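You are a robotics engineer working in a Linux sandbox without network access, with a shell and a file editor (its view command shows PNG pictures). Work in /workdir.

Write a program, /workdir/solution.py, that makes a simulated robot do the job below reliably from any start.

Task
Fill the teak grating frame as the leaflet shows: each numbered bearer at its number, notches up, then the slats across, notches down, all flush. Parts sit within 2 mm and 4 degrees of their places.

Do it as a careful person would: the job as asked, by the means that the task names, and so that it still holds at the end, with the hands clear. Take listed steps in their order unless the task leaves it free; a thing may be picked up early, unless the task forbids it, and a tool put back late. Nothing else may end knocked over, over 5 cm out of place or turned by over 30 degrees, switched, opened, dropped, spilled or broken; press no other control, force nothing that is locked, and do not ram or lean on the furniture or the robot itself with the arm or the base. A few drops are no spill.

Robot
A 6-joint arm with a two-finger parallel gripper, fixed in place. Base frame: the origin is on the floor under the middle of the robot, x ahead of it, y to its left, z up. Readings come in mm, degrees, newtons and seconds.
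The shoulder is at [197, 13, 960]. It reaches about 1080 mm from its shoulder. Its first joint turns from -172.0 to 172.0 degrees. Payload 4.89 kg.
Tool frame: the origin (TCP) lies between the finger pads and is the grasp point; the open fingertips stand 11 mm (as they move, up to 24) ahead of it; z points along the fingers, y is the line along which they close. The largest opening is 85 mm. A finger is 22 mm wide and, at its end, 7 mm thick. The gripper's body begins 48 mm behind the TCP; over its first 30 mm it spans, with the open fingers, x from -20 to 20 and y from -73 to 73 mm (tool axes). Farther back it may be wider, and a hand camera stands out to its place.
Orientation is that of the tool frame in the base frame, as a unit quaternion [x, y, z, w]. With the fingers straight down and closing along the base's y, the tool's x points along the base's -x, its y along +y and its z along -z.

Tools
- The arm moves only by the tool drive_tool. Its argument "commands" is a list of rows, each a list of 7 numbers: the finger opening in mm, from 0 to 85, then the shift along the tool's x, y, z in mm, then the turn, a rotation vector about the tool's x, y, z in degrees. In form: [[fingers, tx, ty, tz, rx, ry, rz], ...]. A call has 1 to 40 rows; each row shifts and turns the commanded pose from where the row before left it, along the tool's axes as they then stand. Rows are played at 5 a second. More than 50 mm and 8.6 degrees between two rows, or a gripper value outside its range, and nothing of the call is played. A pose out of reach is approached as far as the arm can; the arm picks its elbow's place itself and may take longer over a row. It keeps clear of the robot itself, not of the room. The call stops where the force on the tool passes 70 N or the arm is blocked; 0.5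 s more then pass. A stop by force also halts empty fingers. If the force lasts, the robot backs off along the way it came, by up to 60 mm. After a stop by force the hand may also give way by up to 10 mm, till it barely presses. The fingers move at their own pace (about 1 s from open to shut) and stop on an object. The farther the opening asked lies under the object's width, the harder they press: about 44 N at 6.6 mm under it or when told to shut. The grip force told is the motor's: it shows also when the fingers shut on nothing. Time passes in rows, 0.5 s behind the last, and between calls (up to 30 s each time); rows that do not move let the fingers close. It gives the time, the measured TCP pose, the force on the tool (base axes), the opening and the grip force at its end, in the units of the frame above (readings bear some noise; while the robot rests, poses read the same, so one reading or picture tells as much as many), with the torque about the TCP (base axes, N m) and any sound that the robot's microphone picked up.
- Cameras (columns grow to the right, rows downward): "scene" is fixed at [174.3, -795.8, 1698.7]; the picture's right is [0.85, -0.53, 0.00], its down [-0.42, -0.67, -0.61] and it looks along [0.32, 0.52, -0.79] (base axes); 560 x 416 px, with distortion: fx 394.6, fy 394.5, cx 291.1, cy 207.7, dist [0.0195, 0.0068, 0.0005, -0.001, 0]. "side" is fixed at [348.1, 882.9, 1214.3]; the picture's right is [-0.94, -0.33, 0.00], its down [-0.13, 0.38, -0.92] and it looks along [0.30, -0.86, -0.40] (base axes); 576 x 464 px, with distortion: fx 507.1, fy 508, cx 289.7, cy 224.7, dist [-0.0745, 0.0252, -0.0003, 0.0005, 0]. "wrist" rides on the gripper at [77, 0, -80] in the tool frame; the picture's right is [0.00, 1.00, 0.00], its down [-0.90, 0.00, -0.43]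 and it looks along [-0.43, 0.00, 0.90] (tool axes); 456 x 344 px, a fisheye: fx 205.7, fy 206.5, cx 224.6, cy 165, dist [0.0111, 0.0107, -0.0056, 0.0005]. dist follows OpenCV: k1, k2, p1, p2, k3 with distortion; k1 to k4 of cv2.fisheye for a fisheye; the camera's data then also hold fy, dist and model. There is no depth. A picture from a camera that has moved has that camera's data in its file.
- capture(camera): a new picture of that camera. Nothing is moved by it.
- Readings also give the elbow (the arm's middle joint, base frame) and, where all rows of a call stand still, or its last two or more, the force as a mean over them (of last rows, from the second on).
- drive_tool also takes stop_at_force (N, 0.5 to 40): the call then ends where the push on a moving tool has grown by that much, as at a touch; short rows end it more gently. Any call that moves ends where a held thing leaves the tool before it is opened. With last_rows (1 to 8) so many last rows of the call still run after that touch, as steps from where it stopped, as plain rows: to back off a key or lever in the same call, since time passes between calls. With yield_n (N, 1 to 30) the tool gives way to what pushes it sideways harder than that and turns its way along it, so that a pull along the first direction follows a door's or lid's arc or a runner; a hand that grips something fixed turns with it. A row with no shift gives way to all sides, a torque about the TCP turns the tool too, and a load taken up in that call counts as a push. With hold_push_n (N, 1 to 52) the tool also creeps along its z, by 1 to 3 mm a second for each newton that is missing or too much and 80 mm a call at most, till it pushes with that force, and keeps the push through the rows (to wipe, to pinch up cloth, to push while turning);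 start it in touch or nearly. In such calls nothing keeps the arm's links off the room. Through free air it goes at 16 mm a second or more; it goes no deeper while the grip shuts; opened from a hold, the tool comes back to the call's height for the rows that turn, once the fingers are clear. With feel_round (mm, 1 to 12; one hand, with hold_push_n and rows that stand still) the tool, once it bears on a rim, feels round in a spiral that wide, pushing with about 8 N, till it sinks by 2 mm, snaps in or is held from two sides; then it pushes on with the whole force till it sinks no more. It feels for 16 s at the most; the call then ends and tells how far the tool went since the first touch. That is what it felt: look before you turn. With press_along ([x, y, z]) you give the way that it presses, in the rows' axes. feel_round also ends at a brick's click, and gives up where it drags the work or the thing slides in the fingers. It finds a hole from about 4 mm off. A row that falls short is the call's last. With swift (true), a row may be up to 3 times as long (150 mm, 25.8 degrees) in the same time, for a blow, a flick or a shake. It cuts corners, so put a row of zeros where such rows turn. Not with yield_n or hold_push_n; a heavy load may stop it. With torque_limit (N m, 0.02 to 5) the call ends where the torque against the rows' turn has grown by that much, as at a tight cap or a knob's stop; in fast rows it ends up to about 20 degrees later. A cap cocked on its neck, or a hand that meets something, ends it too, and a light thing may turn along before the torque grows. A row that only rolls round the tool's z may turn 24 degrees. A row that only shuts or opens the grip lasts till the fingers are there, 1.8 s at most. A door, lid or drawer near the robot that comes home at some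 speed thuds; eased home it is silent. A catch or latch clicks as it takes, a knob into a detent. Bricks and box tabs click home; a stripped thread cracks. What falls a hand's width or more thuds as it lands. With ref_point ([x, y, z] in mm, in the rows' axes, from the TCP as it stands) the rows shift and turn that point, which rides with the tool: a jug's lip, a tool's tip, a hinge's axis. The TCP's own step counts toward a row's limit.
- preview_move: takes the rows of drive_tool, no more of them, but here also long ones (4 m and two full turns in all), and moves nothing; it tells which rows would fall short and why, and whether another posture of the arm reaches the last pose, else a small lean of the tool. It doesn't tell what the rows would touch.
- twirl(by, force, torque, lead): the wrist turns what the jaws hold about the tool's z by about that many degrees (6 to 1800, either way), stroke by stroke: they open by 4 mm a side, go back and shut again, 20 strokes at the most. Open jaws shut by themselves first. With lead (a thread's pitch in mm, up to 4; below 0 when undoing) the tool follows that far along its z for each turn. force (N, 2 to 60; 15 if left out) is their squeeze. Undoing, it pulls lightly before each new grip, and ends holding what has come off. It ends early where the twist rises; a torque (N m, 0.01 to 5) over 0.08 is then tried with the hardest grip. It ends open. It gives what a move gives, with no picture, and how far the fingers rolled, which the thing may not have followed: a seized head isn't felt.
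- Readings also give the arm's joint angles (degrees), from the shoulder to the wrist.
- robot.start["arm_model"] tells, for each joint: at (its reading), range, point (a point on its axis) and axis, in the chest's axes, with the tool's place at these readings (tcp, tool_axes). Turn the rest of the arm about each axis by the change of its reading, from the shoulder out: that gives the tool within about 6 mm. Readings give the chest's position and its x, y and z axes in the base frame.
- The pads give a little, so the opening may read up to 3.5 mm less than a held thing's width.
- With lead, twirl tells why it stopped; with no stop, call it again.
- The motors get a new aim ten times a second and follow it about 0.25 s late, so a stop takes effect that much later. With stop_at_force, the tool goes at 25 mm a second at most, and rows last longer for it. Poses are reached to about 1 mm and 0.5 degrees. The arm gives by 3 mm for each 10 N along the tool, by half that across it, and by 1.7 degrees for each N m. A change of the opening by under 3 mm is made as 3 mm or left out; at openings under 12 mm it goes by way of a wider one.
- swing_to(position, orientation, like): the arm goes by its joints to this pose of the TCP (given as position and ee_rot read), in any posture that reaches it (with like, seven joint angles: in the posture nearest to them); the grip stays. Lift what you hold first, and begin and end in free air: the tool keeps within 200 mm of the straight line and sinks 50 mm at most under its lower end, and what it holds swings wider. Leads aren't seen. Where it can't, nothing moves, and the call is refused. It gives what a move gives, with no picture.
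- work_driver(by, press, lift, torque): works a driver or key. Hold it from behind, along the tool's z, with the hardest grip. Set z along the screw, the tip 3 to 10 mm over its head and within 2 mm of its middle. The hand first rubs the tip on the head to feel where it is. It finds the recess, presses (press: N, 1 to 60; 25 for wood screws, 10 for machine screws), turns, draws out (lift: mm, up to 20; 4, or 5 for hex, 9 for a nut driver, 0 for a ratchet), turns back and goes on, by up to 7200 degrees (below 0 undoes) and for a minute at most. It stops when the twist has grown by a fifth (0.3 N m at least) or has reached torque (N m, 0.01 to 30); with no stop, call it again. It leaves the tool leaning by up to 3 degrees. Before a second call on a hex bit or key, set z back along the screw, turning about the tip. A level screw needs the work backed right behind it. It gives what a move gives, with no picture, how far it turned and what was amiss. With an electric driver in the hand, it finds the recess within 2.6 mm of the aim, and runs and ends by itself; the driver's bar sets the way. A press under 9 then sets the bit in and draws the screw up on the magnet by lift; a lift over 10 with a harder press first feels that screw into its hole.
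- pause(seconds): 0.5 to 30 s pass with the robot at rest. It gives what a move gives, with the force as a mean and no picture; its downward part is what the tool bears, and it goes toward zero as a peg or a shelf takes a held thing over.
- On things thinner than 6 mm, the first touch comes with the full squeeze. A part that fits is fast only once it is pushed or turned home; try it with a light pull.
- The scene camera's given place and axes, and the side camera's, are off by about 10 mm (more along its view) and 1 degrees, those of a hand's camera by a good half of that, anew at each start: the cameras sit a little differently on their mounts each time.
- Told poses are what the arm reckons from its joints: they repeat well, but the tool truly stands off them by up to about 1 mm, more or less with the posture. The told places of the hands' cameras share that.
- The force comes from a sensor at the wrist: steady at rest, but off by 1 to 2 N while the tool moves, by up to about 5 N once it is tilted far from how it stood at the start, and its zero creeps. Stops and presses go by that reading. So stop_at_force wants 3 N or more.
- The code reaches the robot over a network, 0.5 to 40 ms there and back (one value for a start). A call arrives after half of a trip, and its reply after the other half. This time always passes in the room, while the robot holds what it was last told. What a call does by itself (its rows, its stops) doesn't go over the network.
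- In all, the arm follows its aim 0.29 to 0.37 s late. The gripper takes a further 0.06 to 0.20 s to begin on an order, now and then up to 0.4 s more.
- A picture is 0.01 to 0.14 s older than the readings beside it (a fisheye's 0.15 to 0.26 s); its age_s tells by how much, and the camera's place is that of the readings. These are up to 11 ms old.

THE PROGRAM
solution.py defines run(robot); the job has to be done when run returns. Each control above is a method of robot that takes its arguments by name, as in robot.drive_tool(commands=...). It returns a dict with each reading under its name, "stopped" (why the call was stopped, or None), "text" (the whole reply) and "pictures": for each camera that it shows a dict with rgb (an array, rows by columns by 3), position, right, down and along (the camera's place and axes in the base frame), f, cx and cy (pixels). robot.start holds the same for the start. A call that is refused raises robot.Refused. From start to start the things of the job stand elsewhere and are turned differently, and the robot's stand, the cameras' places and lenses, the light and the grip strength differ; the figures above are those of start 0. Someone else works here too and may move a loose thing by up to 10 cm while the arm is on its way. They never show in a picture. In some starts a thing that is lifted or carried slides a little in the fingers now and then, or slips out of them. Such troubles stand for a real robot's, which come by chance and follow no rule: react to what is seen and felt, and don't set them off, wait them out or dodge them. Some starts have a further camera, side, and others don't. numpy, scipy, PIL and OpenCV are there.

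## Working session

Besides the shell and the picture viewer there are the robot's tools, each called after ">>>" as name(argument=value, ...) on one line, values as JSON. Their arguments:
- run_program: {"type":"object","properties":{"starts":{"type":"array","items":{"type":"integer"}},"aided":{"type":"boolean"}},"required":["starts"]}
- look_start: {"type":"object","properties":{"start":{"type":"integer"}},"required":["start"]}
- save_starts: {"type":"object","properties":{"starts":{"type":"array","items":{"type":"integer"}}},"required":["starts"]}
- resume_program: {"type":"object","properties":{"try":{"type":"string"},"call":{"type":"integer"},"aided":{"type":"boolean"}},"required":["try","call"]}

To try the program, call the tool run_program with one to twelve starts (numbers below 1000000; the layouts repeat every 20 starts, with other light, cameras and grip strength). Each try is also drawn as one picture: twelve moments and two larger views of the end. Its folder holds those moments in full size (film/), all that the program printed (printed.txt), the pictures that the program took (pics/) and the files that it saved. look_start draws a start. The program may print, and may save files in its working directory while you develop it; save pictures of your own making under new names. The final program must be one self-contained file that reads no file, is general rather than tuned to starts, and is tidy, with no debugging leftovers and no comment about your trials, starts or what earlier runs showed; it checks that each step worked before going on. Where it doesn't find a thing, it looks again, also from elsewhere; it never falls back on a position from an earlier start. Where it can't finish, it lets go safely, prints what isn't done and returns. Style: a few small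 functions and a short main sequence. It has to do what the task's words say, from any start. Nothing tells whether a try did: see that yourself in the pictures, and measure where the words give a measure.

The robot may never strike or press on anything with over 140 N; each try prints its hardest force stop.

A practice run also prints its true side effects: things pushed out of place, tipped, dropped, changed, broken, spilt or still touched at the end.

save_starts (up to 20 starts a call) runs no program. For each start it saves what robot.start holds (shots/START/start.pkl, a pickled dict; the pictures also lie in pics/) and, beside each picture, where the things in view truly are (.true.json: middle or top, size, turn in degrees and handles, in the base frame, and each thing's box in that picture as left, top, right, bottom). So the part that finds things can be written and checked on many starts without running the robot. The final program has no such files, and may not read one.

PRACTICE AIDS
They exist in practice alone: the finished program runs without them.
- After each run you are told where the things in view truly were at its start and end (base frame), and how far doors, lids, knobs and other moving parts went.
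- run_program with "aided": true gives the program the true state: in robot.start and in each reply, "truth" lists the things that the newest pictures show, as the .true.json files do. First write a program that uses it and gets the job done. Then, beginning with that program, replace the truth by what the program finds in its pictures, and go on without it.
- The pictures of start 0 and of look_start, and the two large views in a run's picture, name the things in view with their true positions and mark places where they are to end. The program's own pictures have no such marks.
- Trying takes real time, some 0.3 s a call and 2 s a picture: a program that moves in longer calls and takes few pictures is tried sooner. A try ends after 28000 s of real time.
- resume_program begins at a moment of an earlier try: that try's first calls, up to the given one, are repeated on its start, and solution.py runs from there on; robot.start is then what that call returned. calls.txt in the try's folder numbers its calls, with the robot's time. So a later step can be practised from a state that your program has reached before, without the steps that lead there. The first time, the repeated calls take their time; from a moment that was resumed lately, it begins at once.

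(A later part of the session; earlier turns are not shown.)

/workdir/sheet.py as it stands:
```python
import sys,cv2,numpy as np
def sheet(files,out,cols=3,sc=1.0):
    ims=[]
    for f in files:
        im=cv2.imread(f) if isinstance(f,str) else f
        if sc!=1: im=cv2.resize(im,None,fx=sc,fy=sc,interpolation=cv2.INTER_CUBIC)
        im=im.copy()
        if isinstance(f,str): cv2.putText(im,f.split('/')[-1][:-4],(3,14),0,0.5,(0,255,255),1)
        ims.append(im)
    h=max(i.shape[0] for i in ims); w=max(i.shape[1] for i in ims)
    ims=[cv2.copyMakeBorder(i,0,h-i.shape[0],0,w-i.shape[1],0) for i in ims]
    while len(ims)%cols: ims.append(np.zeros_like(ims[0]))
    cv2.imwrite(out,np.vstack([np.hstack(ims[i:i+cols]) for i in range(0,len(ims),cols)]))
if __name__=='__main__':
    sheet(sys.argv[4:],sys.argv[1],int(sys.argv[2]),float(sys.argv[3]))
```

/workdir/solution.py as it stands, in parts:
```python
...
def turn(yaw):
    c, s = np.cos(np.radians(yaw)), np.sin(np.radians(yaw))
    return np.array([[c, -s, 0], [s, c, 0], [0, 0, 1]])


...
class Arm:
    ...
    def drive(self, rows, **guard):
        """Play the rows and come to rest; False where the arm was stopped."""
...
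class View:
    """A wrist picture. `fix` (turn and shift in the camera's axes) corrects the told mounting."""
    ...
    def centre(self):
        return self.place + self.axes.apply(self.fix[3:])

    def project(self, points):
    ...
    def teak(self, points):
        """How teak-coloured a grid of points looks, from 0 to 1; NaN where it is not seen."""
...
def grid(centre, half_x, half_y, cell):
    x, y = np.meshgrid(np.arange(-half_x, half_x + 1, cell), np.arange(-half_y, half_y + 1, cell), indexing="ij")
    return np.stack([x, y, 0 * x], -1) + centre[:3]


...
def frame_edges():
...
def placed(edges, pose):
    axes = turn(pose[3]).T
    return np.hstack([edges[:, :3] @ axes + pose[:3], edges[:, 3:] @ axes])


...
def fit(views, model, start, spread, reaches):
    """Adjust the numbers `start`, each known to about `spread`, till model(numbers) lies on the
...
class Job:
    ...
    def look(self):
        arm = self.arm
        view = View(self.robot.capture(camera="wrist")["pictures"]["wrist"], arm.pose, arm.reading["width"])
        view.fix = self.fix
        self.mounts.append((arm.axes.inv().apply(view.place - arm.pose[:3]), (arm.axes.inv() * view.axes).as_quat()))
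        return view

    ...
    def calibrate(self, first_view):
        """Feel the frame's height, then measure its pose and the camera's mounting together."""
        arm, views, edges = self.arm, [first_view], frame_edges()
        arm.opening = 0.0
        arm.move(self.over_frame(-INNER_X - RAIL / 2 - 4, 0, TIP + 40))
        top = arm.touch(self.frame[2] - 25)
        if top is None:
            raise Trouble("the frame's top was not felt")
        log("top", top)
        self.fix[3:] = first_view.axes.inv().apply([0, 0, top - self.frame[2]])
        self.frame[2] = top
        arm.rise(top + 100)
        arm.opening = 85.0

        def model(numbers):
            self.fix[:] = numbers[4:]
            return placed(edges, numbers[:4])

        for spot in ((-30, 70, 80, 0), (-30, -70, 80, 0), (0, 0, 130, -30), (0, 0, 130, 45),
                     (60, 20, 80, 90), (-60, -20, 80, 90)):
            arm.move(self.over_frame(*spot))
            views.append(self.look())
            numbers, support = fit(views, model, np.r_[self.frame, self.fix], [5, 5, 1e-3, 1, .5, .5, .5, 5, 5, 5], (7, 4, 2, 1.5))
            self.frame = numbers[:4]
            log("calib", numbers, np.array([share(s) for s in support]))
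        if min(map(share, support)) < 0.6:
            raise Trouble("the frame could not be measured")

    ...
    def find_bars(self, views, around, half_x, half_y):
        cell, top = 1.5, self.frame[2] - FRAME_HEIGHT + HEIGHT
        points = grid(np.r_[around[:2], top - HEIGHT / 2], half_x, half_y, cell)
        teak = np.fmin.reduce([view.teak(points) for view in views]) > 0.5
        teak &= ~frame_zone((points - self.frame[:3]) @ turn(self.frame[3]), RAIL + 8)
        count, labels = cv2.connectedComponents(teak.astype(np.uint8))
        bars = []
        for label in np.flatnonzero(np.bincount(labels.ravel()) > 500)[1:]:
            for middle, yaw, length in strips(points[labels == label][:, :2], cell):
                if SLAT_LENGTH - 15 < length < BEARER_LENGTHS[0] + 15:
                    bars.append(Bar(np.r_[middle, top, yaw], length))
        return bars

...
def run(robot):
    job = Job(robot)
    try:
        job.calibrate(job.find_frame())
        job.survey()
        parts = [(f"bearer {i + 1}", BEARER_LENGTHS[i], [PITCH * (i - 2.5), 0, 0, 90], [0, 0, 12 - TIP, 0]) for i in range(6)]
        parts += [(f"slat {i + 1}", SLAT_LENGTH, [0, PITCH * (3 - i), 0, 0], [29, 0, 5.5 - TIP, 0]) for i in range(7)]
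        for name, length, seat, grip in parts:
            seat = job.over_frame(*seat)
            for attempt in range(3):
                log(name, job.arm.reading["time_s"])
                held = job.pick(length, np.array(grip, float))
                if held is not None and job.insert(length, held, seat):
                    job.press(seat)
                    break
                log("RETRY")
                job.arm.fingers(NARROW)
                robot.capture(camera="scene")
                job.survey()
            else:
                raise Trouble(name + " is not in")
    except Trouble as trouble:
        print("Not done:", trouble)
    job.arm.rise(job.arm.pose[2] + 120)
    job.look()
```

>>> run_program(starts=[0])

```text
start 0: the program ran to its end; ended at 113 s after 81 calls; force stops 0; side effects: none; picture: runs/007_start0/film.png
truly, at the start (base frame, mm): grating bearer middle [647.0, 232.0, 749.0], turned -1.0 degrees; grating bearer middle [704.0, 382.0, 749.0], turned 174.0 degrees; grating bearer middle [585.0, 130.0, 749.0], turned -6.0 degrees; grating bearer middle [629.0, 273.0, 749.0], turned 0.0 degrees; grating bearer middle [611.0, 189.0, 749.0], turned 1.0 degrees; grating bearer middle [591.0, 323.0, 749.0], turned 1.0 degrees; grating slat middle [519.0, -338.0, 749.0], turned 1.0 degrees; grating slat middle [608.0, -380.0, 749.0], turned 0.0 degrees; grating slat middle [600.0, -420.0, 749.0], turned 0.0 degrees; grating slat middle [538.0, -469.0, 749.0], turned 0.0 degrees; grating slat middle [608.0, -500.0, 749.0], turned 0.0 degrees; grating slat middle [584.0, -544.0, 749.0], turned 0.0 degrees; grating slat middle [589.0, -638.0, 749.0], turned 161.0 degrees
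truly, at the end (base frame, mm): grating bearer middle [647.0, 232.0, 749.0], turned -1.0 degrees; grating bearer middle [704.0, 382.0, 749.0], turned 174.0 degrees; grating bearer middle [585.0, 130.0, 749.0], turned -6.0 degrees; grating bearer middle [629.0, 273.0, 749.0], turned 0.0 degrees; grating bearer middle [611.0, 189.0, 749.0], turned 1.0 degrees; grating bearer middle [591.0, 323.0, 749.0], turned 1.0 degrees; grating slat middle [519.0, -338.0, 749.0], turned 1.0 degrees; grating slat middle [608.0, -380.0, 749.0], turned 0.0 degrees; grating slat middle [600.0, -420.0, 749.0], turned 0.0 degrees; grating slat middle [538.0, -469.0, 749.0], turned 0.0 degrees; grating slat middle [608.0, -500.0, 749.0], turned 0.0 degrees; grating slat middle [584.0, -544.0, 749.0], turned 0.0 degrees; grating slat middle [589.0, -638.0, 749.0], turned 161.0 degrees
spot 0.72 [596.6, -107.4, 765.0, 0.0]
frame [596.37, -108.04, 774.71, 0.1] 1.0
top 767.0
calib [596.1, -106.27, 767.0, -0.61, 0.11, 0.3, 0.77, -1.77, -3.1, 7.06] [1.0, 0.98]
calib [596.17, -106.24, 767.0, -0.5, -0.01, 0.37, 0.69, -1.93, -3.67, 7.0] [1.0, 0.96, 0.99]
calib [601.57, -100.7, 767.0, -0.47, 0.01, 0.37, 0.67, 3.57, 1.3, 9.3] [1.0, 0.97, 0.98, 0.99]
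calib [600.93, -101.13, 767.0, -0.43, -0.02, 0.34, 0.65, 3.13, 0.7, 8.92] [1.0, 0.97, 0.98, 0.98, 1.0]
calib [600.96, -100.5, 767.0, -0.4, -0.07, 0.28, 0.6, 4.13, 0.42, 9.06] [1.0, 0.97, 0.98, 0.97, 0.98, 0.99]
calib [601.12, -100.85, 767.0, -0.33, -0.07, 0.26, 0.52, 3.93, 0.62, 9.04] [1.0, 0.98, 0.99, 0.97, 0.99, 0.92, 0.92]
loose [516.33, -339.25, 758.0, 1.0] 237.02
loose [537.37, -469.35, 758.0, 0.0] 234.0
loose [583.88, -543.99, 758.0, -1.0] 240.15
loose [587.76, -639.36, 758.0, -19.0] 241.54
loose [606.38, -500.8, 758.0, -1.0] 237.15
bearer 1 46.8
RETRY
loose [516.33, -340.01, 758.0, 1.0] 236.99
loose [535.87, -470.85, 758.0, 0.0] 237.0
loose [584.62, -545.98, 758.0, -1.0] 241.59
loose [588.36, -639.19, 758.0, -19.0] 241.5
loose [605.62, -500.85, 758.0, 0.0] 235.5
bearer 1 67.8
RETRY
loose [515.59, -338.74, 758.0, 1.0] 235.54
loose [536.65, -470.8, 758.0, -1.0] 238.59
loose [582.38, -546.33, 758.0, -1.0] 237.12
loose [588.21, -639.56, 758.0, -19.0] 241.54
loose [599.62, -422.85, 758.0, 0.0] 235.5
loose [606.38, -502.2, 758.0, -1.0] 237.15
bearer 1 89.3
RETRY
loose [516.34, -341.26, 758.0, 1.0] 237.02
loose [535.12, -470.85, 758.0, 0.0] 235.5
loose [581.63, -545.32, 758.0, -1.0] 232.65
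loose [589.35, -639.93, 758.0, -19.0] 241.1
loose [607.15, -501.13, 758.0, -1.0] 235.65
loose [607.12, -382.35, 758.0, 0.0] 235.5
Not done: bearer 1 is not in
```

```bash
cd /workdir; R=$(ls -d runs/*|tail -1); cat $R/printed.txt | head -70
```

```text
spot 0.72 [596.6, -107.4, 765.0, 0.0]
frame [596.37, -108.04, 774.71, 0.1] 1.0
top 767.0
calib [596.1, -106.27, 767.0, -0.61, 0.11, 0.3, 0.77, -1.77, -3.1, 7.06] [1.0, 0.98]
calib [596.17, -106.24, 767.0, -0.5, -0.01, 0.37, 0.69, -1.93, -3.67, 7.0] [1.0, 0.96, 0.99]
calib [601.57, -100.7, 767.0, -0.47, 0.01, 0.37, 0.67, 3.57, 1.3, 9.3] [1.0, 0.97, 0.98, 0.99]
calib [600.93, -101.13, 767.0, -0.43, -0.02, 0.34, 0.65, 3.13, 0.7, 8.92] [1.0, 0.97, 0.98, 0.98, 1.0]
calib [600.96, -100.5, 767.0, -0.4, -0.07, 0.28, 0.6, 4.13, 0.42, 9.06] [1.0, 0.97, 0.98, 0.97, 0.98, 0.99]
calib [601.12, -100.85, 767.0, -0.33, -0.07, 0.26, 0.52, 3.93, 0.62, 9.04] [1.0, 0.98, 0.99, 0.97, 0.99, 0.92, 0.92]
loose [516.33, -339.25, 758.0, 1.0] 237.02
loose [537.37, -469.35, 758.0, 0.0] 234.0
loose [583.88, -543.99, 758.0, -1.0] 240.15
loose [587.76, -639.36, 758.0, -19.0] 241.54
loose [606.38, -500.8, 758.0, -1.0] 237.15
bearer 1 46.8
RETRY
loose [516.33, -340.01, 758.0, 1.0] 236.99
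loose [535.87, -470.85, 758.0, 0.0] 237.0
loose [584.62, -545.98, 758.0, -1.0] 241.59
loose [588.36, -639.19, 758.0, -19.0] 241.5
loose [605.62, -500.85, 758.0, 0.0] 235.5
bearer 1 67.8
RETRY
loose [515.59, -338.74, 758.0, 1.0] 235.54
loose [536.65, -470.8, 758.0, -1.0] 238.59
loose [582.38, -546.33, 758.0, -1.0] 237.12
loose [588.21, -639.56, 758.0, -19.0] 241.54
loose [599.62, -422.85, 758.0, 0.0] 235.5
loose [606.38, -502.2, 758.0, -1.0] 237.15
bearer 1 89.3
RETRY
loose [516.34, -341.26, 758.0, 1.0] 237.02
loose [535.12, -470.85, 758.0, 0.0] 235.5
loose [581.63, -545.32, 758.0, -1.0] 232.65
loose [589.35, -639.93, 758.0, -19.0] 241.1
loose [607.15, -501.13, 758.0, -1.0] 235.65
loose [607.12, -382.35, 758.0, 0.0] 235.5
Not done: bearer 1 is not in
```

```bash
cd /workdir; R=$(ls -d runs/*|tail -1); head -12 $R/calls.txt | cut -c1-220; cat > off.py <<'E'
import glob,json,importlib,sys
import numpy as np, cv2
from solution import *
from sheet import sheet
np.set_printoptions(suppress=True,precision=2,linewidth=200)
def load(f,opening=85,fix=None):
    d=json.load(open(f[:-3]+'json')); d={k:(np.array(v) if isinstance(v,list) else v) for k,v in d.items()}; d['rgb']=cv2.imread(f)[:,:,::-1].copy()
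    r=d['right']; yaw=np.degrees(np.arctan2(-r[0],r[1]))
    hand=np.r_[d['position']+turn(yaw)@[77.3,0,-80.2],yaw]
    v=View(d,hand,opening); v.name=f
    if fix is not None: v.fix=fix
    return v
def pics(run): return sorted(glob.glob(f'runs/{run}*/pics/*wrist.png'))
def draw(v,edges,sup=None,sc=2):
    im=cv2.resize(v.lens['rgb'][:,:,::-1],None,fx=sc,fy=sc,interpolation=cv2.INTER_CUBIC)
    for i,q in enumerate(v.project(edges[:,:3])):
        c=(255,255,0) if sup is None else (255,0,0) if np.isnan(sup[i]) else (0,255,0) if sup[i] else (0,0,255)
        if abs(q).max()<2000: cv2.circle(im,tuple(np.round(((q+.5)*sc-.5)*16).astype(int)),20,c,-1,cv2.LINE_AA,4)
    return im
E
cat > t3.py <<'E'
from off import *
F=pics('007'); fix=np.zeros(6)
V=[load(f,fix=fix) for f in F]
E=frame_edges()
def model(n):
    fix[:]=n[4:]; return placed(E,n[:4])
n=np.array([601.12, -100.85, 767.0, -0.33, -0.07, 0.26, 0.52, 3.93, 0.62, 9.04])
for k in range(3):
    n,s=fit(V[2:9],model,n,[5, 5, 1e-3, 1, .5, .5, .5, 5, 5, 5],(4,2,1.5)); print(n)
for v in V[2:9]:
    p,s=fit([v],lambda p:placed(E,p),n[:4],10,(2,1.5)); print(v.hand,p-n[:4])
pts=grid(np.r_[n[:2],749],400,750,1.5)
T=[v.teak(pts) for v in V[9:15]]
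def show(t): return cv2.cvtColor(np.uint8(np.nan_to_num(t,nan=.2)*255),cv2.COLOR_GRAY2BGR)[::-1,::-1]
sheet([show(T[0]),show(T[1]),show(T[2]),show(np.fmin.reduce(T))],'v/a.png',2,.9)
E
python3 t3.py
```

```text
1 1.3 s drive_tool
2 5.1 s drive_tool
3 5.1 s capture
4 7.4 s drive_tool
5 7.4 s capture
6 9.4 s drive_tool
7 15.1 s drive_tool
8 16.3 s drive_tool
9 17.9 s drive_tool
10 19.5 s drive_tool
11 19.5 s capture
12 21.2 s drive_tool
[ 601.12 -100.85  767.     -0.32   -0.07    0.26    0.51    3.91    0.62    9.03]
[ 601.12 -100.85  767.     -0.32   -0.07    0.27    0.51    3.9     0.61    9.03]
[ 601.12 -100.84  767.     -0.32   -0.07    0.27    0.51    3.91    0.62    9.03]
[ 627.5  -106.94 1004.7     0.05] [ 0.1  -0.57 -0.08  0.02]
[565.7  -37.67 847.5    0.1 ] [ 0.06  0.18  0.36 -0.09]
[ 566.   -175.83  847.     -0.32] [-0.03 -0.2  -0.04 -0.  ]
[ 595.57 -105.11  897.3   -30.4 ] [ 0.08  0.09 -0.09  0.09]
[ 600.74 -100.02  896.8    44.7 ] [-0.32  0.17 -0.3   0.05]
[660.74 -80.8  847.2   89.45] [ 0.25  0.79  0.3  -0.1 ]
[ 540.02 -120.2   846.     89.91] [-0.1  -0.31 -0.51 -0.04]
```

View /workdir/v/a.png

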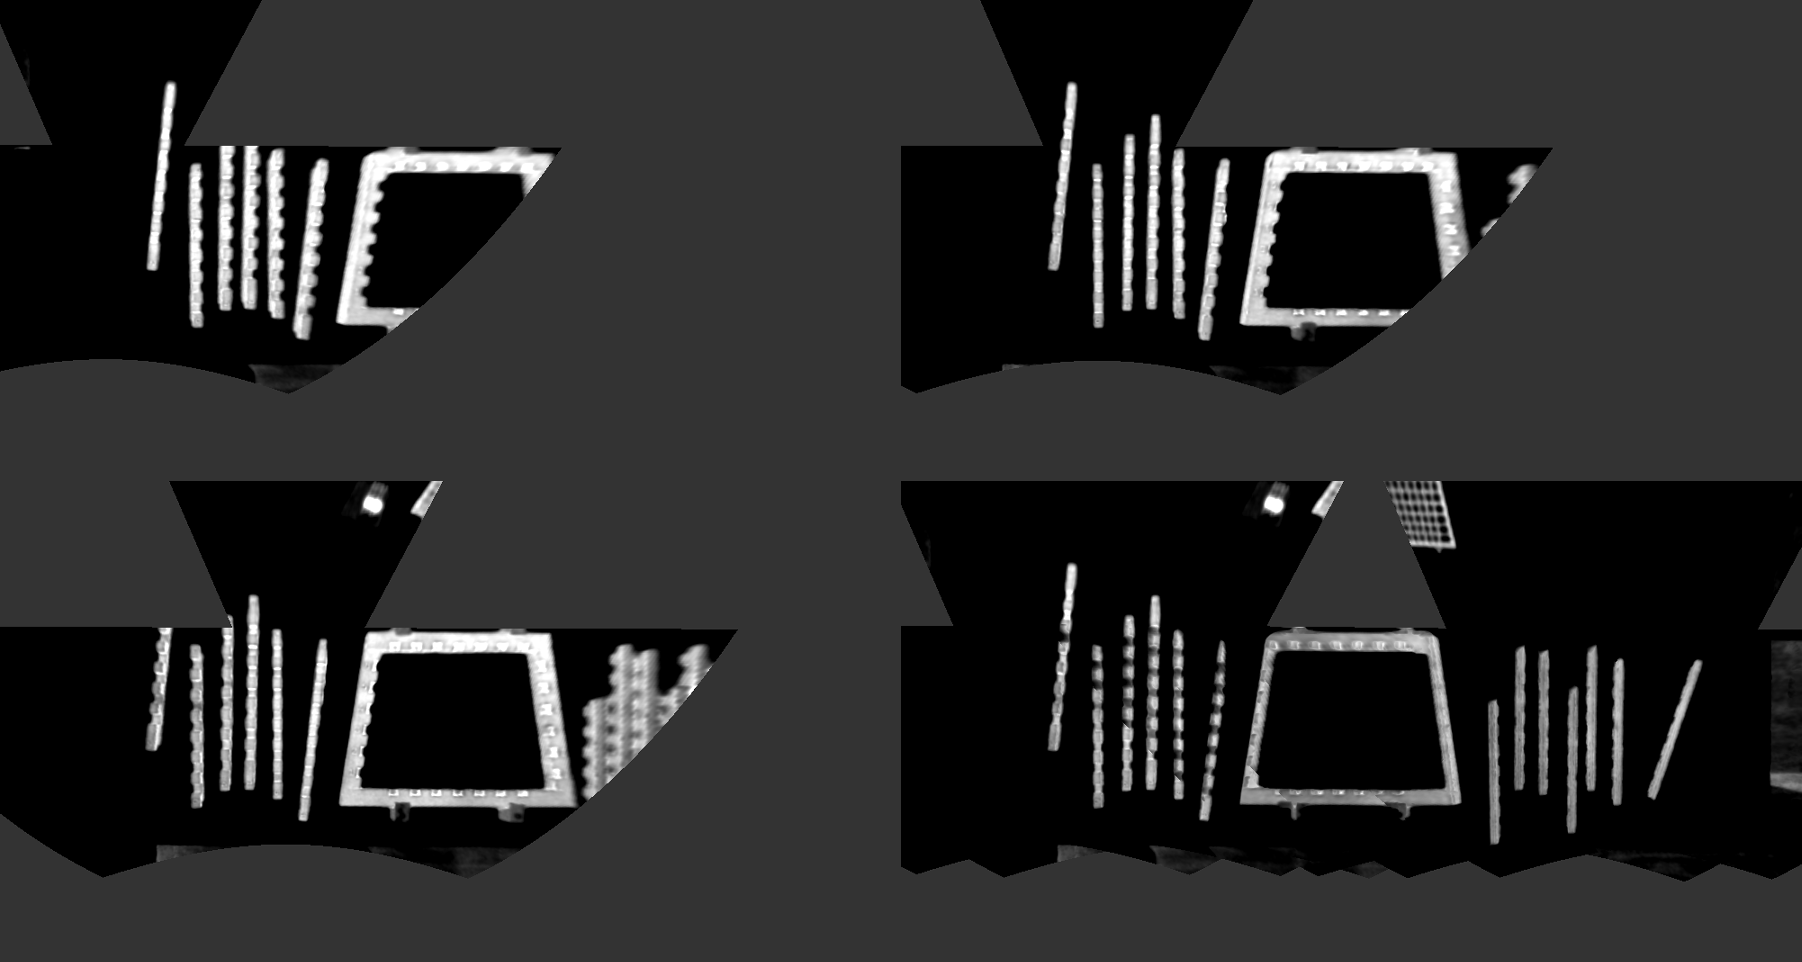

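```bash
cd /workdir; python3 - <<'E'
s=open('solution.py').read()
s=s.replace('''        teak = np.fmin.reduce([view.teak(points) for view in views]) > 0.5
''','''        maps = np.array([view.teak(points) for view in views])
        slant = np.array([np.linalg.norm(points - view.centre(), axis=-1) for view in views])
        teak = np.take_along_axis(maps, np.where(np.isnan(maps), np.inf, slant).argmin(0)[None], 0)[0] > 0.5
''')
s=s.replace('''        arm = self.arm
        view = View(self.robot''','''        arm = self.arm
        arm.drive([np.zeros(6)])
        view = View(self.robot''')
s=s.replace("(60, 20, 80, 90), (-60, -20, 80, 90)):","(60, 20, 80, 90), (-60, -20, 80, 90), (85,0,50,90), (-85,0,50,90), (0,0,50,90), (-29,102,55,0), (-29,0,55,0),(-29,-102,55,0)):")
open('main.py','w').write(s)
s=s.replace("        parts = [(f\"bearer","        return\n        parts = [(f\"bearer")
open('solution.py','w').write(s)
E
sed -i 's/^from solution import/from main import/' off.py
```

```text
(no output)
```

>>> run_program(starts=[0,4,6,7,11,14], aided=true)

```text
start 0: the program ran to its end; ended at 80 s after 66 calls; force stops 0; side effects: none; picture: runs/008_start0/film.png
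truly, at the start (base frame, mm): grating bearer middle [647.0, 232.0, 749.0], turned -1.0 degrees; grating bearer middle [704.0, 382.0, 749.0], turned 174.0 degrees; grating bearer middle [585.0, 130.0, 749.0], turned -6.0 degrees; grating bearer middle [629.0, 273.0, 749.0], turned 0.0 degrees; grating bearer middle [611.0, 189.0, 749.0], turned 1.0 degrees; grating bearer middle [591.0, 323.0, 749.0], turned 1.0 degrees; grating slat middle [519.0, -338.0, 749.0], turned 1.0 degrees; grating slat middle [608.0, -380.0, 749.0], turned 0.0 degrees; grating slat middle [600.0, -420.0, 749.0], turned 0.0 degrees; grating slat middle [538.0, -469.0, 749.0], turned 0.0 degrees; grating slat middle [608.0, -500.0, 749.0], turned 0.0 degrees; grating slat middle [584.0, -544.0, 749.0], turned 0.0 degrees; grating slat middle [589.0, -638.0, 749.0], turned 161.0 degrees
truly, at the end (base frame, mm): grating bearer middle [647.0, 232.0, 749.0], turned -1.0 degrees; grating bearer middle [704.0, 382.0, 749.0], turned 174.0 degrees; grating bearer middle [585.0, 130.0, 749.0], turned -6.0 degrees; grating bearer middle [629.0, 273.0, 749.0], turned 0.0 degrees; grating bearer middle [611.0, 189.0, 749.0], turned 1.0 degrees; grating bearer middle [591.0, 323.0, 749.0], turned 1.0 degrees; grating slat middle [519.0, -338.0, 749.0], turned 1.0 degrees; grating slat middle [608.0, -380.0, 749.0], turned 0.0 degrees; grating slat middle [600.0, -420.0, 749.0], turned 0.0 degrees; grating slat middle [538.0, -469.0, 749.0], turned 0.0 degrees; grating slat middle [608.0, -500.0, 749.0], turned 0.0 degrees; grating slat middle [584.0, -544.0, 749.0], turned 0.0 degrees; grating slat middle [589.0, -638.0, 749.0], turned 161.0 degrees
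spot 0.72 [597.0, -107.3, 765.0, 0.0]
frame [596.47, -107.2, 774.25, 0.03] 1.0
top 767.1
calib [596.55, -105.64, 767.1, -0.17, -0.02, 0.42, 0.29, -1.55, -3.43, 6.93] [1.0, 0.99]
calib [596.5, -105.61, 767.1, -0.19, -0.04, 0.39, 0.32, -1.39, -3.57, 6.98] [1.0, 0.99, 0.97]
calib [601.69, -100.41, 767.1, -0.17, -0.02, 0.4, 0.31, 3.73, 1.22, 9.16] [1.0, 1.0, 0.99, 1.0]
calib [601.58, -100.66, 767.1, -0.16, -0.04, 0.4, 0.31, 3.46, 1.08, 9.06] [1.0, 0.99, 0.99, 1.0, 0.99]
calib [601.44, -100.56, 767.1, -0.18, -0.12, 0.33, 0.33, 3.86, 0.6, 9.05] [1.0, 0.99, 0.99, 0.99, 0.99, 0.99]
calib [601.43, -100.75, 767.1, -0.19, -0.13, 0.34, 0.32, 3.66, 0.51, 9.05] [1.0, 0.99, 0.98, 0.99, 0.99, 0.98, 0.98]
calib [601.36, -100.69, 767.1, -0.14, -0.16, 0.34, 0.27, 3.74, 0.33, 9.06] [1.0, 0.98, 0.97, 0.99, 0.99, 0.99, 0.96, 0.95]
calib [601.36, -100.72, 767.1, -0.11, -0.17, 0.36, 0.26, 3.63, 0.28, 9.04] [1.0, 0.98, 0.97, 0.99, 0.99, 0.99, 0.95, 0.95, 0.96]
calib [601.33, -100.73, 767.1, -0.11, -0.21, 0.35, 0.25, 3.67, 0.1, 9.09] [1.0, 0.98, 0.97, 0.98, 0.99, 0.99, 0.95, 0.97, 0.95, 0.97]
calib [601.38, -100.7, 767.1, -0.14, -0.19, 0.36, 0.28, 3.6, 0.21, 9.12] [1.0, 0.97, 0.98, 0.99, 0.99, 0.99, 0.96, 0.95, 0.95, 0.98, 0.9]
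calib [601.39, -100.67, 767.1, -0.14, -0.17, 0.35, 0.3, 3.59, 0.33, 9.16] [1.0, 0.97, 0.98, 0.99, 0.99, 0.99, 0.96, 0.95, 0.95, 0.97, 0.92, 0.92]
calib [601.4, -100.67, 767.1, -0.16, -0.15, 0.35, 0.3, 3.59, 0.4, 9.16] [1.0, 0.99, 0.98, 0.99, 0.99, 0.99, 0.97, 0.95, 0.95, 0.97, 0.91, 0.93, 0.98]
loose [518.89, -339.57, 758.1, 1.0] 241.67
loose [538.4, -470.67, 758.1, 0.0] 241.5
loose [587.19, 128.0, 758.1, -6.0] 305.27
loose [592.41, 321.89, 758.1, 1.0] 271.59
loose [584.94, -545.14, 758.1, -1.0] 241.59
loose [587.87, -638.93, 758.1, -19.0] 243.89
loose [612.65, 187.33, 758.1, 0.0] 282.0
loose [601.4, -422.67, 758.1, 0.0] 241.5
loose [631.4, 271.63, 758.1, -1.0] 292.69
loose [608.15, -501.17, 758.1, 0.0] 243.0
loose [609.65, -382.17, 758.1, 0.0] 243.0
loose [649.37, 230.62, 758.1, -1.0] 322.66
loose [708.57, 380.33, 758.1, -6.0] 313.59

start 4: the program ran to its end; ended at 83 s after 66 calls; force stops 0; side effects: none; picture: runs/008_start4/film.png
truly, at the start (base frame, mm): grating bearer middle [789.0, 367.0, 749.0], turned 0.0 degrees; grating bearer middle [748.0, 574.0, 749.0], turned 162.0 degrees; grating bearer middle [722.0, 273.0, 749.0], turned 2.0 degrees; grating bearer middle [731.0, 418.0, 749.0], turned 3.0 degrees; grating bearer middle [735.0, 322.0, 749.0], turned 0.0 degrees; grating bearer middle [645.0, 468.0, 749.0], turned -4.0 degrees; grating slat middle [704.0, -176.0, 749.0], turned 7.0 degrees; grating slat middle [649.0, -230.0, 749.0], turned 0.0 degrees; grating slat middle [703.0, -270.0, 749.0], turned 1.0 degrees; grating slat middle [703.0, -307.0, 749.0], turned 2.0 degrees; grating slat middle [670.0, -354.0, 749.0], turned 2.0 degrees; grating slat middle [645.0, -403.0, 749.0], turned 2.0 degrees; grating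 slat middle [673.0, -480.0, 749.0], turned 1.0 degrees
truly, at the end (base frame, mm): grating bearer middle [789.0, 367.0, 749.0], turned 0.0 degrees; grating bearer middle [748.0, 574.0, 749.0], turned 162.0 degrees; grating bearer middle [722.0, 273.0, 749.0], turned 2.0 degrees; grating bearer middle [731.0, 418.0, 749.0], turned 3.0 degrees; grating bearer middle [735.0, 322.0, 749.0], turned 0.0 degrees; grating bearer middle [645.0, 468.0, 749.0], turned -4.0 degrees; grating slat middle [704.0, -176.0, 749.0], turned 7.0 degrees; grating slat middle [649.0, -230.0, 749.0], turned 0.0 degrees; grating slat middle [703.0, -270.0, 749.0], turned 1.0 degrees; grating slat middle [703.0, -307.0, 749.0], turned 2.0 degrees; grating slat middle [670.0, -354.0, 749.0], turned 2.0 degrees; grating slat middle [645.0, -403.0, 749.0], turned 2.0 degrees; grating slat middle [673.0, -480.0, 749.0], turned 1.0 degrees
spot 0.66 [696.1, 43.7, 765.0, 0.0]
frame [700.09, 45.07, 760.79, 0.38] 1.0
top 766.1
calib [701.95, 46.63, 766.1, -0.06, -0.67, 0.27, 0.58, -1.33, -0.23, -4.92] [1.0, 0.99]
calib [701.64, 46.52, 766.1, -0.06, -0.69, 0.2, 0.57, -1.07, -0.66, -4.94] [1.0, 0.99, 0.98]
calib [701.8, 49.54, 766.1, -0.05, -0.69, 0.22, 0.56, 1.88, -0.5, -4.9] [1.0, 0.99, 0.97, 1.0]
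calib [701.25, 49.16, 766.1, -0.04, -0.7, 0.2, 0.55, 1.52, -0.96, -5.14] [1.0, 0.99, 0.98, 1.0, 1.0]
calib [700.95, 49.19, 766.1, -0.02, -0.72, 0.18, 0.52, 1.62, -1.35, -5.19] [1.0, 0.99, 0.97, 0.99, 1.0, 1.0]
calib [700.9, 49.2, 766.1, -0.05, -0.68, 0.15, 0.53, 1.8, -1.21, -5.24] [1.0, 0.99, 0.98, 1.0, 1.0, 1.0, 0.94]
calib [700.88, 49.13, 766.1, -0.08, -0.66, 0.12, 0.55, 1.84, -1.17, -5.2] [1.0, 0.99, 0.98, 0.99, 1.0, 0.99, 0.94, 0.97]
calib [700.92, 49.14, 766.1, -0.06, -0.64, 0.13, 0.54, 1.81, -1.04, -5.17] [1.0, 0.99, 0.98, 0.99, 1.0, 0.99, 0.94, 0.97, 0.91]
calib [700.89, 49.16, 766.1, -0.07, -0.63, 0.12, 0.54, 1.86, -1.03, -5.12] [1.0, 0.99, 0.97, 0.99, 1.0, 0.99, 0.95, 0.97, 0.92, 0.97]
calib [700.94, 49.17, 766.1, -0.13, -0.65, 0.11, 0.6, 1.81, -1.1, -5.12] [1.0, 0.99, 0.98, 0.99, 0.99, 0.99, 0.95, 0.97, 0.92, 0.97, 0.99]
calib [700.97, 49.13, 766.1, -0.11, -0.66, 0.13, 0.58, 1.73, -1.2, -5.14] [1.0, 0.99, 0.97, 0.99, 1.0, 0.99, 0.93, 0.97, 0.92, 0.97, 0.99, 0.98]
calib [700.99, 49.13, 766.1, -0.09, -0.67, 0.14, 0.57, 1.66, -1.2, -5.16] [1.0, 0.99, 0.97, 0.99, 1.0, 0.99, 0.93, 0.95, 0.91, 0.97, 0.99, 0.97, 0.99]
loose [644.02, 466.77, 757.1, -4.0] 272.41
loose [645.47, -404.6, 757.1, 2.0] 241.93
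loose [649.99, -231.37, 757.1, 0.0] 241.5
loose [670.28, -355.11, 757.1, 2.0] 243.32
loose [672.51, -481.81, 757.1, 1.0] 241.67
loose [722.78, 270.18, 757.1, 2.0] 303.39
loose [704.0, -307.72, 757.1, 2.0] 241.93
loose [704.0, -272.18, 757.1, 1.0] 241.65
loose [704.7, -176.75, 757.1, 7.0] 245.04
loose [731.7, 416.12, 757.1, 3.0] 291.78
loose [734.74, 321.13, 757.1, 0.0] 282.0
loose [749.42, 571.08, 757.1, -17.0] 319.01
loose [790.99, 364.13, 757.1, 0.0] 322.5

start 6: the program ran to its end; ended at 78 s after 66 calls; force stops 0; side effects: none; picture: runs/008_start6/film.png
truly, at the start (base frame, mm): grating bearer middle [647.0, 273.0, 749.0], turned 1.0 degrees; grating bearer middle [681.0, 423.0, 749.0], turned -179.0 degrees; grating bearer middle [629.0, 184.0, 749.0], turned -4.0 degrees; grating bearer middle [711.0, 314.0, 749.0], turned -179.0 degrees; grating bearer middle [667.0, 227.0, 749.0], turned -1.0 degrees; grating bearer middle [637.0, 356.0, 749.0], turned -1.0 degrees; grating slat middle [657.0, -282.0, 749.0], turned -3.0 degrees; grating slat middle [602.0, -327.0, 749.0], turned -1.0 degrees; grating slat middle [642.0, -373.0, 749.0], turned -3.0 degrees; grating slat middle [657.0, -414.0, 749.0], turned 0.0 degrees; grating slat middle [595.0, -453.0, 749.0], turned 3.0 degrees; grating slat middle [650.0, -490.0, 749.0], turned 0.0 degrees; grating slat middle [630.0, -623.0, 749.0], turned -47.0 degrees
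truly, at the end (base frame, mm): grating bearer middle [647.0, 273.0, 749.0], turned 1.0 degrees; grating bearer middle [681.0, 423.0, 749.0], turned -179.0 degrees; grating bearer middle [629.0, 184.0, 749.0], turned -4.0 degrees; grating bearer middle [711.0, 314.0, 749.0], turned -179.0 degrees; grating bearer middle [667.0, 227.0, 749.0], turned -1.0 degrees; grating bearer middle [637.0, 356.0, 749.0], turned -1.0 degrees; grating slat middle [657.0, -282.0, 749.0], turned -3.0 degrees; grating slat middle [602.0, -327.0, 749.0], turned -1.0 degrees; grating slat middle [642.0, -373.0, 749.0], turned -3.0 degrees; grating slat middle [657.0, -414.0, 749.0], turned 0.0 degrees; grating slat middle [595.0, -453.0, 749.0], turned 3.0 degrees; grating slat middle [650.0, -490.0, 749.0], turned 0.0 degrees; grating slat middle [630.0, -623.0, 749.0], turned -47.0 degrees
spot 0.82 [649.1, -62.8, 765.0, 0.0]
frame [649.91, -60.0, 769.01, 0.09] 1.0
top 766.5
calib [649.8, -58.21, 766.5, -0.1, 0.03, 0.45, 0.34, -1.78, -1.09, 2.36] [1.0, 0.96]
calib [650.08, -58.19, 766.5, 0.01, -0.03, 0.5, 0.22, -1.99, -1.29, 2.54] [0.99, 0.95, 0.9]
calib [651.31, -49.37, 766.5, 0.05, -0.03, 0.52, 0.2, 6.72, -0.13, 3.02] [0.99, 0.98, 0.94, 0.99]
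calib [651.87, -48.99, 766.5, 0.02, -0.0, 0.51, 0.22, 7.24, 0.46, 3.2] [1.0, 0.98, 0.94, 0.99, 0.98]
calib [651.72, -49.18, 766.5, 0.04, -0.0, 0.52, 0.22, 6.98, 0.32, 3.16] [1.0, 0.98, 0.94, 0.99, 0.99, 1.0]
calib [651.68, -49.05, 766.5, 0.03, 0.02, 0.52, 0.22, 7.13, 0.38, 3.17] [1.0, 0.98, 0.93, 0.99, 0.99, 1.0, 0.96]
calib [651.69, -49.06, 766.5, 0.02, 0.03, 0.5, 0.22, 7.24, 0.42, 3.22] [1.0, 0.97, 0.93, 0.99, 0.98, 1.0, 0.96, 0.96]
calib [651.67, -49.04, 766.5, -0.0, 0.04, 0.49, 0.25, 7.27, 0.44, 3.24] [1.0, 0.98, 0.93, 0.99, 0.98, 1.0, 0.96, 0.96, 0.94]
calib [651.64, -49.05, 766.5, -0.01, 0.05, 0.48, 0.26, 7.29, 0.46, 3.28] [1.0, 0.96, 0.94, 0.99, 0.99, 1.0, 0.96, 0.96, 0.94, 0.99]
calib [651.66, -49.08, 766.5, -0.05, 0.04, 0.46, 0.29, 7.32, 0.41, 3.26] [1.0, 0.97, 0.94, 0.99, 0.98, 1.0, 0.96, 0.96, 0.94, 0.98, 0.96]
calib [651.71, -49.09, 766.5, -0.06, 0.04, 0.47, 0.29, 7.25, 0.38, 3.28] [1.0, 0.98, 0.94, 0.99, 0.99, 1.0, 0.96, 0.96, 0.94, 0.97, 0.96, 0.95]
calib [651.73, -49.09, 766.5, -0.05, 0.03, 0.47, 0.28, 7.22, 0.35, 3.28] [1.0, 0.98, 0.94, 0.99, 0.98, 1.0, 0.96, 0.96, 0.94, 0.97, 0.96, 0.95, 0.98]
loose [595.39, -452.07, 757.5, 3.0] 243.53
loose [629.23, 183.67, 757.5, -4.0] 305.33
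loose [602.92, -326.67, 757.5, -1.0] 243.09
loose [647.22, 274.8, 757.5, 1.0] 325.66
loose [636.71, 355.73, 757.5, -2.0] 271.91
loose [643.46, -373.26, 757.5, -3.0] 243.22
loose [667.47, 226.69, 757.5, -1.0] 282.19
loose [680.99, 423.24, 757.5, 1.0] 312.19
loose [650.98, -490.09, 757.5, 0.0] 243.0
loose [658.48, -413.09, 757.5, 0.0] 243.0
loose [658.45, -281.04, 757.5, -4.0] 243.88
loose [630.49, -622.86, 757.5, -47.0] 243.7
loose [711.71, 314.45, 757.5, 1.0] 292.67

start 7: the program ran to its end; ended at 58 s after 50 calls; force stops 0; side effects: none; picture: runs/008_start7/film.png
truly, at the start (base frame, mm): grating bearer middle [747.0, 378.0, 749.0], turned 1.0 degrees; grating bearer middle [726.0, 527.0, 749.0], turned 10.0 degrees; grating bearer middle [802.0, 292.0, 749.0], turned 4.0 degrees; grating bearer middle [794.0, 429.0, 749.0], turned 0.0 degrees; grating bearer middle [752.0, 333.0, 749.0], turned 0.0 degrees; grating bearer middle [752.0, 462.0, 749.0], turned 0.0 degrees; grating slat middle [813.0, -190.0, 749.0], turned 2.0 degrees; grating slat middle [758.0, -230.0, 749.0], turned 0.0 degrees; grating slat middle [745.0, -262.0, 749.0], turned 1.0 degrees; grating slat middle [741.0, -315.0, 749.0], turned 1.0 degrees; grating slat middle [758.0, -350.0, 749.0], turned 0.0 degrees; grating slat middle [806.0, -412.0, 749.0], turned -3.0 degrees; grating slat middle [813.0, -497.0, 749.0], turned 174.0 degrees
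truly, at the end (base frame, mm): grating bearer middle [747.0, 378.0, 749.0], turned 1.0 degrees; grating bearer middle [726.0, 527.0, 749.0], turned 10.0 degrees; grating bearer middle [802.0, 292.0, 749.0], turned 4.0 degrees; grating bearer middle [794.0, 429.0, 749.0], turned 0.0 degrees; grating bearer middle [752.0, 333.0, 749.0], turned 0.0 degrees; grating bearer middle [752.0, 462.0, 749.0], turned 0.0 degrees; grating slat middle [813.0, -190.0, 749.0], turned 2.0 degrees; grating slat middle [758.0, -230.0, 749.0], turned 0.0 degrees; grating slat middle [745.0, -262.0, 749.0], turned 1.0 degrees; grating slat middle [741.0, -315.0, 749.0], turned 1.0 degrees; grating slat middle [758.0, -350.0, 749.0], turned 0.0 degrees; grating slat middle [806.0, -412.0, 749.0], turned -3.0 degrees; grating slat middle [813.0, -497.0, 749.0], turned 174.0 degrees; leaflet middle [1108.0, -74.0, 873.0], turned -108.0 degrees
spot 0.58 [748.6, 55.2, 765.0, 0.0]
frame [737.67, 53.96, 760.48, -0.19] 0.64
top 767.3
calib [736.57, 53.04, 767.3, 0.22, 0.3, -0.07, -0.56, 0.95, 3.98, -5.84] [0.64, 0.42]
calib [736.18, 52.08, 767.3, -0.06, 0.38, -0.36, -0.43, 1.66, 4.26, -5.53] [0.66, 0.4, 0.43]
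calib [735.33, 47.1, 767.3, -0.06, 0.47, -0.46, -0.46, -2.71, 4.1, -6.45] [0.66, 0.38, 0.44, 0.52]
calib [736.25, 49.2, 767.3, 0.31, 0.17, -0.19, -0.61, -2.26, 3.21, -7.68] [0.7, 0.35, 0.41, 0.53, 0.44]
calib [736.61, 49.77, 767.3, 0.39, 0.18, 0.12, -0.65, -3.39, 3.69, -7.79] [0.67, 0.34, 0.35, 0.52, 0.51, 0.53]
calib [736.06, 49.85, 767.3, 0.26, 0.02, -0.23, -0.57, -1.77, 2.6, -8.58] [0.65, 0.37, 0.27, 0.53, 0.56, 0.56, 0.43]
calib [736.14, 50.44, 767.3, 0.55, -0.15, -0.05, -0.84, -2.12, 2.08, -9.2] [0.57, 0.43, 0.27, 0.47, 0.51, 0.52, 0.45, 0.39]
calib [736.12, 50.43, 767.3, 0.65, -0.24, 0.04, -0.96, -2.5, 1.75, -9.36] [0.56, 0.43, 0.26, 0.5, 0.53, 0.55, 0.46, 0.37, 0.44]
calib [736.2, 50.5, 767.3, 0.67, -0.28, 0.05, -0.94, -2.59, 1.6, -9.35] [0.56, 0.44, 0.26, 0.48, 0.53, 0.55, 0.43, 0.37, 0.43, 0.32]
calib [736.43, 50.88, 767.3, 0.52, -0.22, 0.13, -0.79, -3.2, 2.06, -9.04] [0.57, 0.44, 0.26, 0.46, 0.48, 0.53, 0.46, 0.36, 0.43, 0.32, 0.46]
calib [736.38, 50.73, 767.3, 0.48, -0.17, 0.19, -0.74, -3.41, 2.17, -8.78] [0.6, 0.4, 0.26, 0.5, 0.51, 0.53, 0.44, 0.34, 0.44, 0.32, 0.47, 0.46]
calib [736.3, 50.21, 767.3, 0.25, 0.0, 0.04, -0.59, -2.74, 2.84, -8.4] [0.7, 0.35, 0.29, 0.52, 0.54, 0.53, 0.41, 0.28, 0.44, 0.31, 0.48, 0.45, 0.34]
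Not done: the frame could not be measured

start 11: the program ran to its end; ended at 79 s after 66 calls; force stops 0; side effects: none; picture: runs/008_start11/film.png
truly, at the start (base frame, mm): grating bearer middle [729.0, 321.0, 749.0], turned -179.0 degrees; grating bearer middle [621.0, 502.0, 749.0], turned 15.0 degrees; grating bearer middle [668.0, 225.0, 749.0], turned 0.0 degrees; grating bearer middle [666.0, 367.0, 749.0], turned 0.0 degrees; grating bearer middle [686.0, 271.0, 749.0], turned 1.0 degrees; grating bearer middle [619.0, 411.0, 749.0], turned 6.0 degrees; grating slat middle [806.0, -230.0, 749.0], turned 175.0 degrees; grating slat middle [669.0, -278.0, 749.0], turned 1.0 degrees; grating slat middle [623.0, -320.0, 749.0], turned -1.0 degrees; grating slat middle [604.0, -354.0, 749.0], turned 180.0 degrees; grating slat middle [670.0, -400.0, 749.0], turned 4.0 degrees; grating slat middle [647.0, -455.0, 749.0], turned -4.0 degrees; grating slat middle [630.0, -504.0, 749.0], turned 176.0 degrees
truly, at the end (base frame, mm): grating bearer middle [729.0, 321.0, 749.0], turned -179.0 degrees; grating bearer middle [621.0, 502.0, 749.0], turned 15.0 degrees; grating bearer middle [668.0, 225.0, 749.0], turned 0.0 degrees; grating bearer middle [666.0, 367.0, 749.0], turned 0.0 degrees; grating bearer middle [686.0, 271.0, 749.0], turned 1.0 degrees; grating bearer middle [619.0, 411.0, 749.0], turned 6.0 degrees; grating slat middle [806.0, -230.0, 749.0], turned 175.0 degrees; grating slat middle [669.0, -278.0, 749.0], turned 1.0 degrees; grating slat middle [623.0, -320.0, 749.0], turned -1.0 degrees; grating slat middle [604.0, -354.0, 749.0], turned 180.0 degrees; grating slat middle [670.0, -400.0, 749.0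], turned 4.0 degrees; grating slat middle [647.0, -455.0, 749.0], turned -4.0 degrees; grating slat middle [630.0, -504.0, 749.0], turned 176.0 degrees
spot 0.77 [633.9, 4.2, 765.0, 0.0]
frame [636.25, 4.93, 765.92, -0.34] 1.0
top 767.1
calib [637.51, 3.9, 767.1, -0.33, -0.44, -0.26, -0.17, 0.96, -1.17, -0.96] [1.0, 0.98]
calib [638.46, 3.96, 767.1, -0.05, -0.51, -0.12, -0.43, 0.39, -0.94, -0.62] [1.0, 0.99, 0.95]
calib [651.78, 0.8, 767.1, -0.02, -0.51, -0.13, -0.45, -2.68, 11.11, 5.07] [1.0, 0.98, 0.96, 1.0]
calib [652.49, 0.51, 767.1, -0.04, -0.48, -0.13, -0.42, -2.86, 11.9, 5.34] [1.0, 0.98, 0.96, 1.0, 1.0]
calib [652.19, 0.3, 767.1, -0.02, -0.49, -0.12, -0.44, -3.13, 11.58, 5.31] [1.0, 0.98, 0.96, 1.0, 1.0, 1.0]
calib [652.21, 0.29, 767.1, -0.02, -0.46, -0.13, -0.44, -3.06, 11.71, 5.28] [1.0, 0.99, 0.96, 1.0, 1.0, 1.0, 0.96]
calib [652.21, 0.26, 767.1, -0.03, -0.45, -0.15, -0.43, -3.01, 11.76, 5.31] [1.0, 0.99, 0.95, 1.0, 1.0, 1.0, 0.96, 0.96]
calib [652.26, 0.26, 767.1, -0.0, -0.43, -0.13, -0.45, -3.11, 11.88, 5.36] [1.0, 0.99, 0.96, 1.0, 1.0, 1.0, 0.95, 0.97, 0.94]
calib [652.27, 0.24, 767.1, -0.0, -0.43, -0.14, -0.45, -3.09, 11.86, 5.45] [1.0, 0.99, 0.95, 1.0, 1.0, 1.0, 0.96, 0.97, 0.94, 0.97]
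calib [652.28, 0.21, 767.1, -0.06, -0.43, -0.16, -0.4, -3.04, 11.8, 5.45] [1.0, 0.97, 0.94, 1.0, 1.0, 1.0, 0.96, 0.96, 0.94, 0.97, 1.0]
calib [652.3, 0.21, 767.1, -0.06, -0.44, -0.16, -0.41, -3.05, 11.79, 5.45] [1.0, 0.98, 0.95, 0.99, 1.0, 1.0, 0.96, 0.97, 0.94, 0.97, 1.0, 0.98]
calib [652.29, 0.21, 767.1, -0.07, -0.44, -0.17, -0.4, -3.02, 11.76, 5.43] [1.0, 0.98, 0.94, 0.99, 1.0, 1.0, 0.96, 0.96, 0.94, 0.97, 1.0, 0.98, 0.95]
loose [622.7, 501.41, 758.1, 15.0] 315.53
loose [604.29, -353.79, 758.1, 0.0] 241.5
loose [620.45, 410.89, 758.1, 6.0] 272.84
loose [626.06, -320.75, 758.1, -1.0] 239.99
loose [630.54, -502.75, 758.1, -4.0] 243.88
loose [668.79, 223.71, 758.1, 0.0] 301.5
loose [667.29, 366.21, 758.1, 0.0] 292.5
loose [649.36, -454.66, 758.1, -5.0] 242.81
loose [687.61, 270.18, 758.1, 1.0] 282.06
loose [671.71, -399.67, 758.1, 4.0] 242.38
loose [672.6, -277.86, 758.1, 1.0] 240.04
loose [731.06, 321.53, 758.1, 1.0] 324.08
loose [809.01, -230.06, 758.1, -5.0] 244.43

start 14: the program ran to its end; ended at 78 s after 66 calls; force stops 0; side effects: none; picture: runs/008_start14/film.png
truly, at the start (base frame, mm): grating bearer middle [758.0, 433.0, 749.0], turned -1.0 degrees; grating bearer middle [780.0, 595.0, 749.0], turned -10.0 degrees; grating bearer middle [739.0, 327.0, 749.0], turned -3.0 degrees; grating bearer middle [830.0, 470.0, 749.0], turned 1.0 degrees; grating bearer middle [709.0, 377.0, 749.0], turned -5.0 degrees; grating bearer middle [744.0, 528.0, 749.0], turned 4.0 degrees; grating slat middle [804.0, -131.0, 749.0], turned -9.0 degrees; grating slat middle [758.0, -180.0, 749.0], turned 0.0 degrees; grating slat middle [751.0, -226.0, 749.0], turned 0.0 degrees; grating slat middle [821.0, -269.0, 749.0], turned 180.0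 degrees; grating slat middle [767.0, -327.0, 749.0], turned 2.0 degrees; grating slat middle [938.0, -404.0, 749.0], turned 179.0 degrees; grating slat middle [698.0, -497.0, 749.0], turned -180.0 degrees
truly, at the end (base frame, mm): grating bearer middle [758.0, 433.0, 749.0], turned -1.0 degrees; grating bearer middle [780.0, 595.0, 749.0], turned -10.0 degrees; grating bearer middle [739.0, 327.0, 749.0], turned -3.0 degrees; grating bearer middle [830.0, 470.0, 749.0], turned 1.0 degrees; grating bearer middle [709.0, 377.0, 749.0], turned -5.0 degrees; grating bearer middle [744.0, 528.0, 749.0], turned 4.0 degrees; grating slat middle [804.0, -131.0, 749.0], turned -9.0 degrees; grating slat middle [758.0, -180.0, 749.0], turned 0.0 degrees; grating slat middle [751.0, -226.0, 749.0], turned 0.0 degrees; grating slat middle [821.0, -269.0, 749.0], turned 180.0 degrees; grating slat middle [767.0, -327.0, 749.0], turned 2.0 degrees; grating slat middle [938.0, -404.0, 749.0], turned 179.0 degrees; grating slat middle [698.0, -497.0, 749.0], turned -180.0 degrees
spot 0.65 [744.4, 99.6, 765.0, 0.0]
frame [748.07, 102.81, 764.24, -0.1] 1.0
top 766.7
calib [749.03, 102.17, 766.7, -0.33, -0.31, -0.26, 0.12, 0.67, 0.03, -2.36] [1.0, 0.97]
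calib [750.16, 101.55, 766.7, -0.15, -0.38, -0.24, -0.08, 0.02, 0.48, -1.7] [1.0, 0.96, 0.97]
calib [751.64, 100.51, 766.7, -0.14, -0.37, -0.25, -0.08, -0.98, 1.86, -1.09] [1.0, 0.96, 0.97, 1.0]
calib [751.99, 100.13, 766.7, -0.16, -0.37, -0.24, -0.06, -1.36, 2.25, -0.99] [1.0, 0.96, 0.97, 1.0, 0.98]
calib [751.71, 99.92, 766.7, -0.12, -0.37, -0.2, -0.07, -1.83, 1.98, -1.1] [1.0, 0.97, 0.97, 1.0, 0.98, 1.0]
calib [751.8, 99.9, 766.7, -0.07, -0.35, -0.16, -0.1, -1.99, 2.14, -1.01] [1.0, 0.97, 0.97, 1.0, 0.98, 1.0, 0.97]
calib [751.74, 99.89, 766.7, -0.06, -0.36, -0.15, -0.11, -2.05, 2.07, -1.02] [1.0, 0.97, 0.97, 1.0, 0.98, 1.0, 0.97, 0.98]
calib [751.73, 99.93, 766.7, -0.07, -0.35, -0.15, -0.09, -2.03, 2.06, -1.02] [1.0, 0.97, 0.97, 1.0, 0.98, 1.0, 0.98, 0.99, 0.95]
calib [751.73, 99.91, 766.7, -0.07, -0.35, -0.16, -0.09, -2.02, 2.07, -0.98] [1.0, 0.97, 0.97, 1.0, 0.98, 1.0, 0.98, 0.98, 0.95, 0.97]
calib [751.7, 99.91, 766.7, -0.03, -0.35, -0.15, -0.13, -1.99, 2.09, -1.0] [1.0, 0.97, 0.97, 1.0, 0.98, 1.0, 0.97, 0.99, 0.95, 0.97, 0.93]
calib [751.69, 99.95, 766.7, -0.06, -0.34, -0.16, -0.12, -1.93, 2.17, -0.97] [1.0, 0.97, 0.97, 1.0, 0.99, 1.0, 0.97, 0.98, 0.95, 0.97, 0.93, 0.93]
calib [751.68, 99.97, 766.7, -0.09, -0.33, -0.18, -0.09, -1.86, 2.23, -0.94] [1.0, 0.97, 0.97, 1.0, 0.98, 1.0, 0.98, 0.96, 0.95, 0.97, 0.93, 0.93, 0.91]
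loose [708.14, 376.48, 757.7, -5.0] 282.31
loose [698.43, -497.03, 757.7, 0.0] 243.0
loose [738.99, 324.85, 757.7, -3.0] 303.61
loose [758.39, 431.68, 757.7, -1.0] 324.06
loose [744.39, 527.74, 757.7, 4.0] 272.2
loose [780.82, 593.08, 757.7, -10.0] 313.44
loose [752.42, -227.62, 757.7, -1.0] 243.09
loose [759.93, -181.53, 757.7, 0.0] 243.0
loose [768.86, -327.49, 757.7, 2.0] 243.27
loose [805.54, -131.67, 757.7, -9.0] 245.35
loose [831.89, 468.91, 757.7, 2.0] 291.4
loose [822.93, -269.03, 757.7, 0.0] 243.0
loose [941.4, -404.0, 757.7, -1.0] 246.15
```

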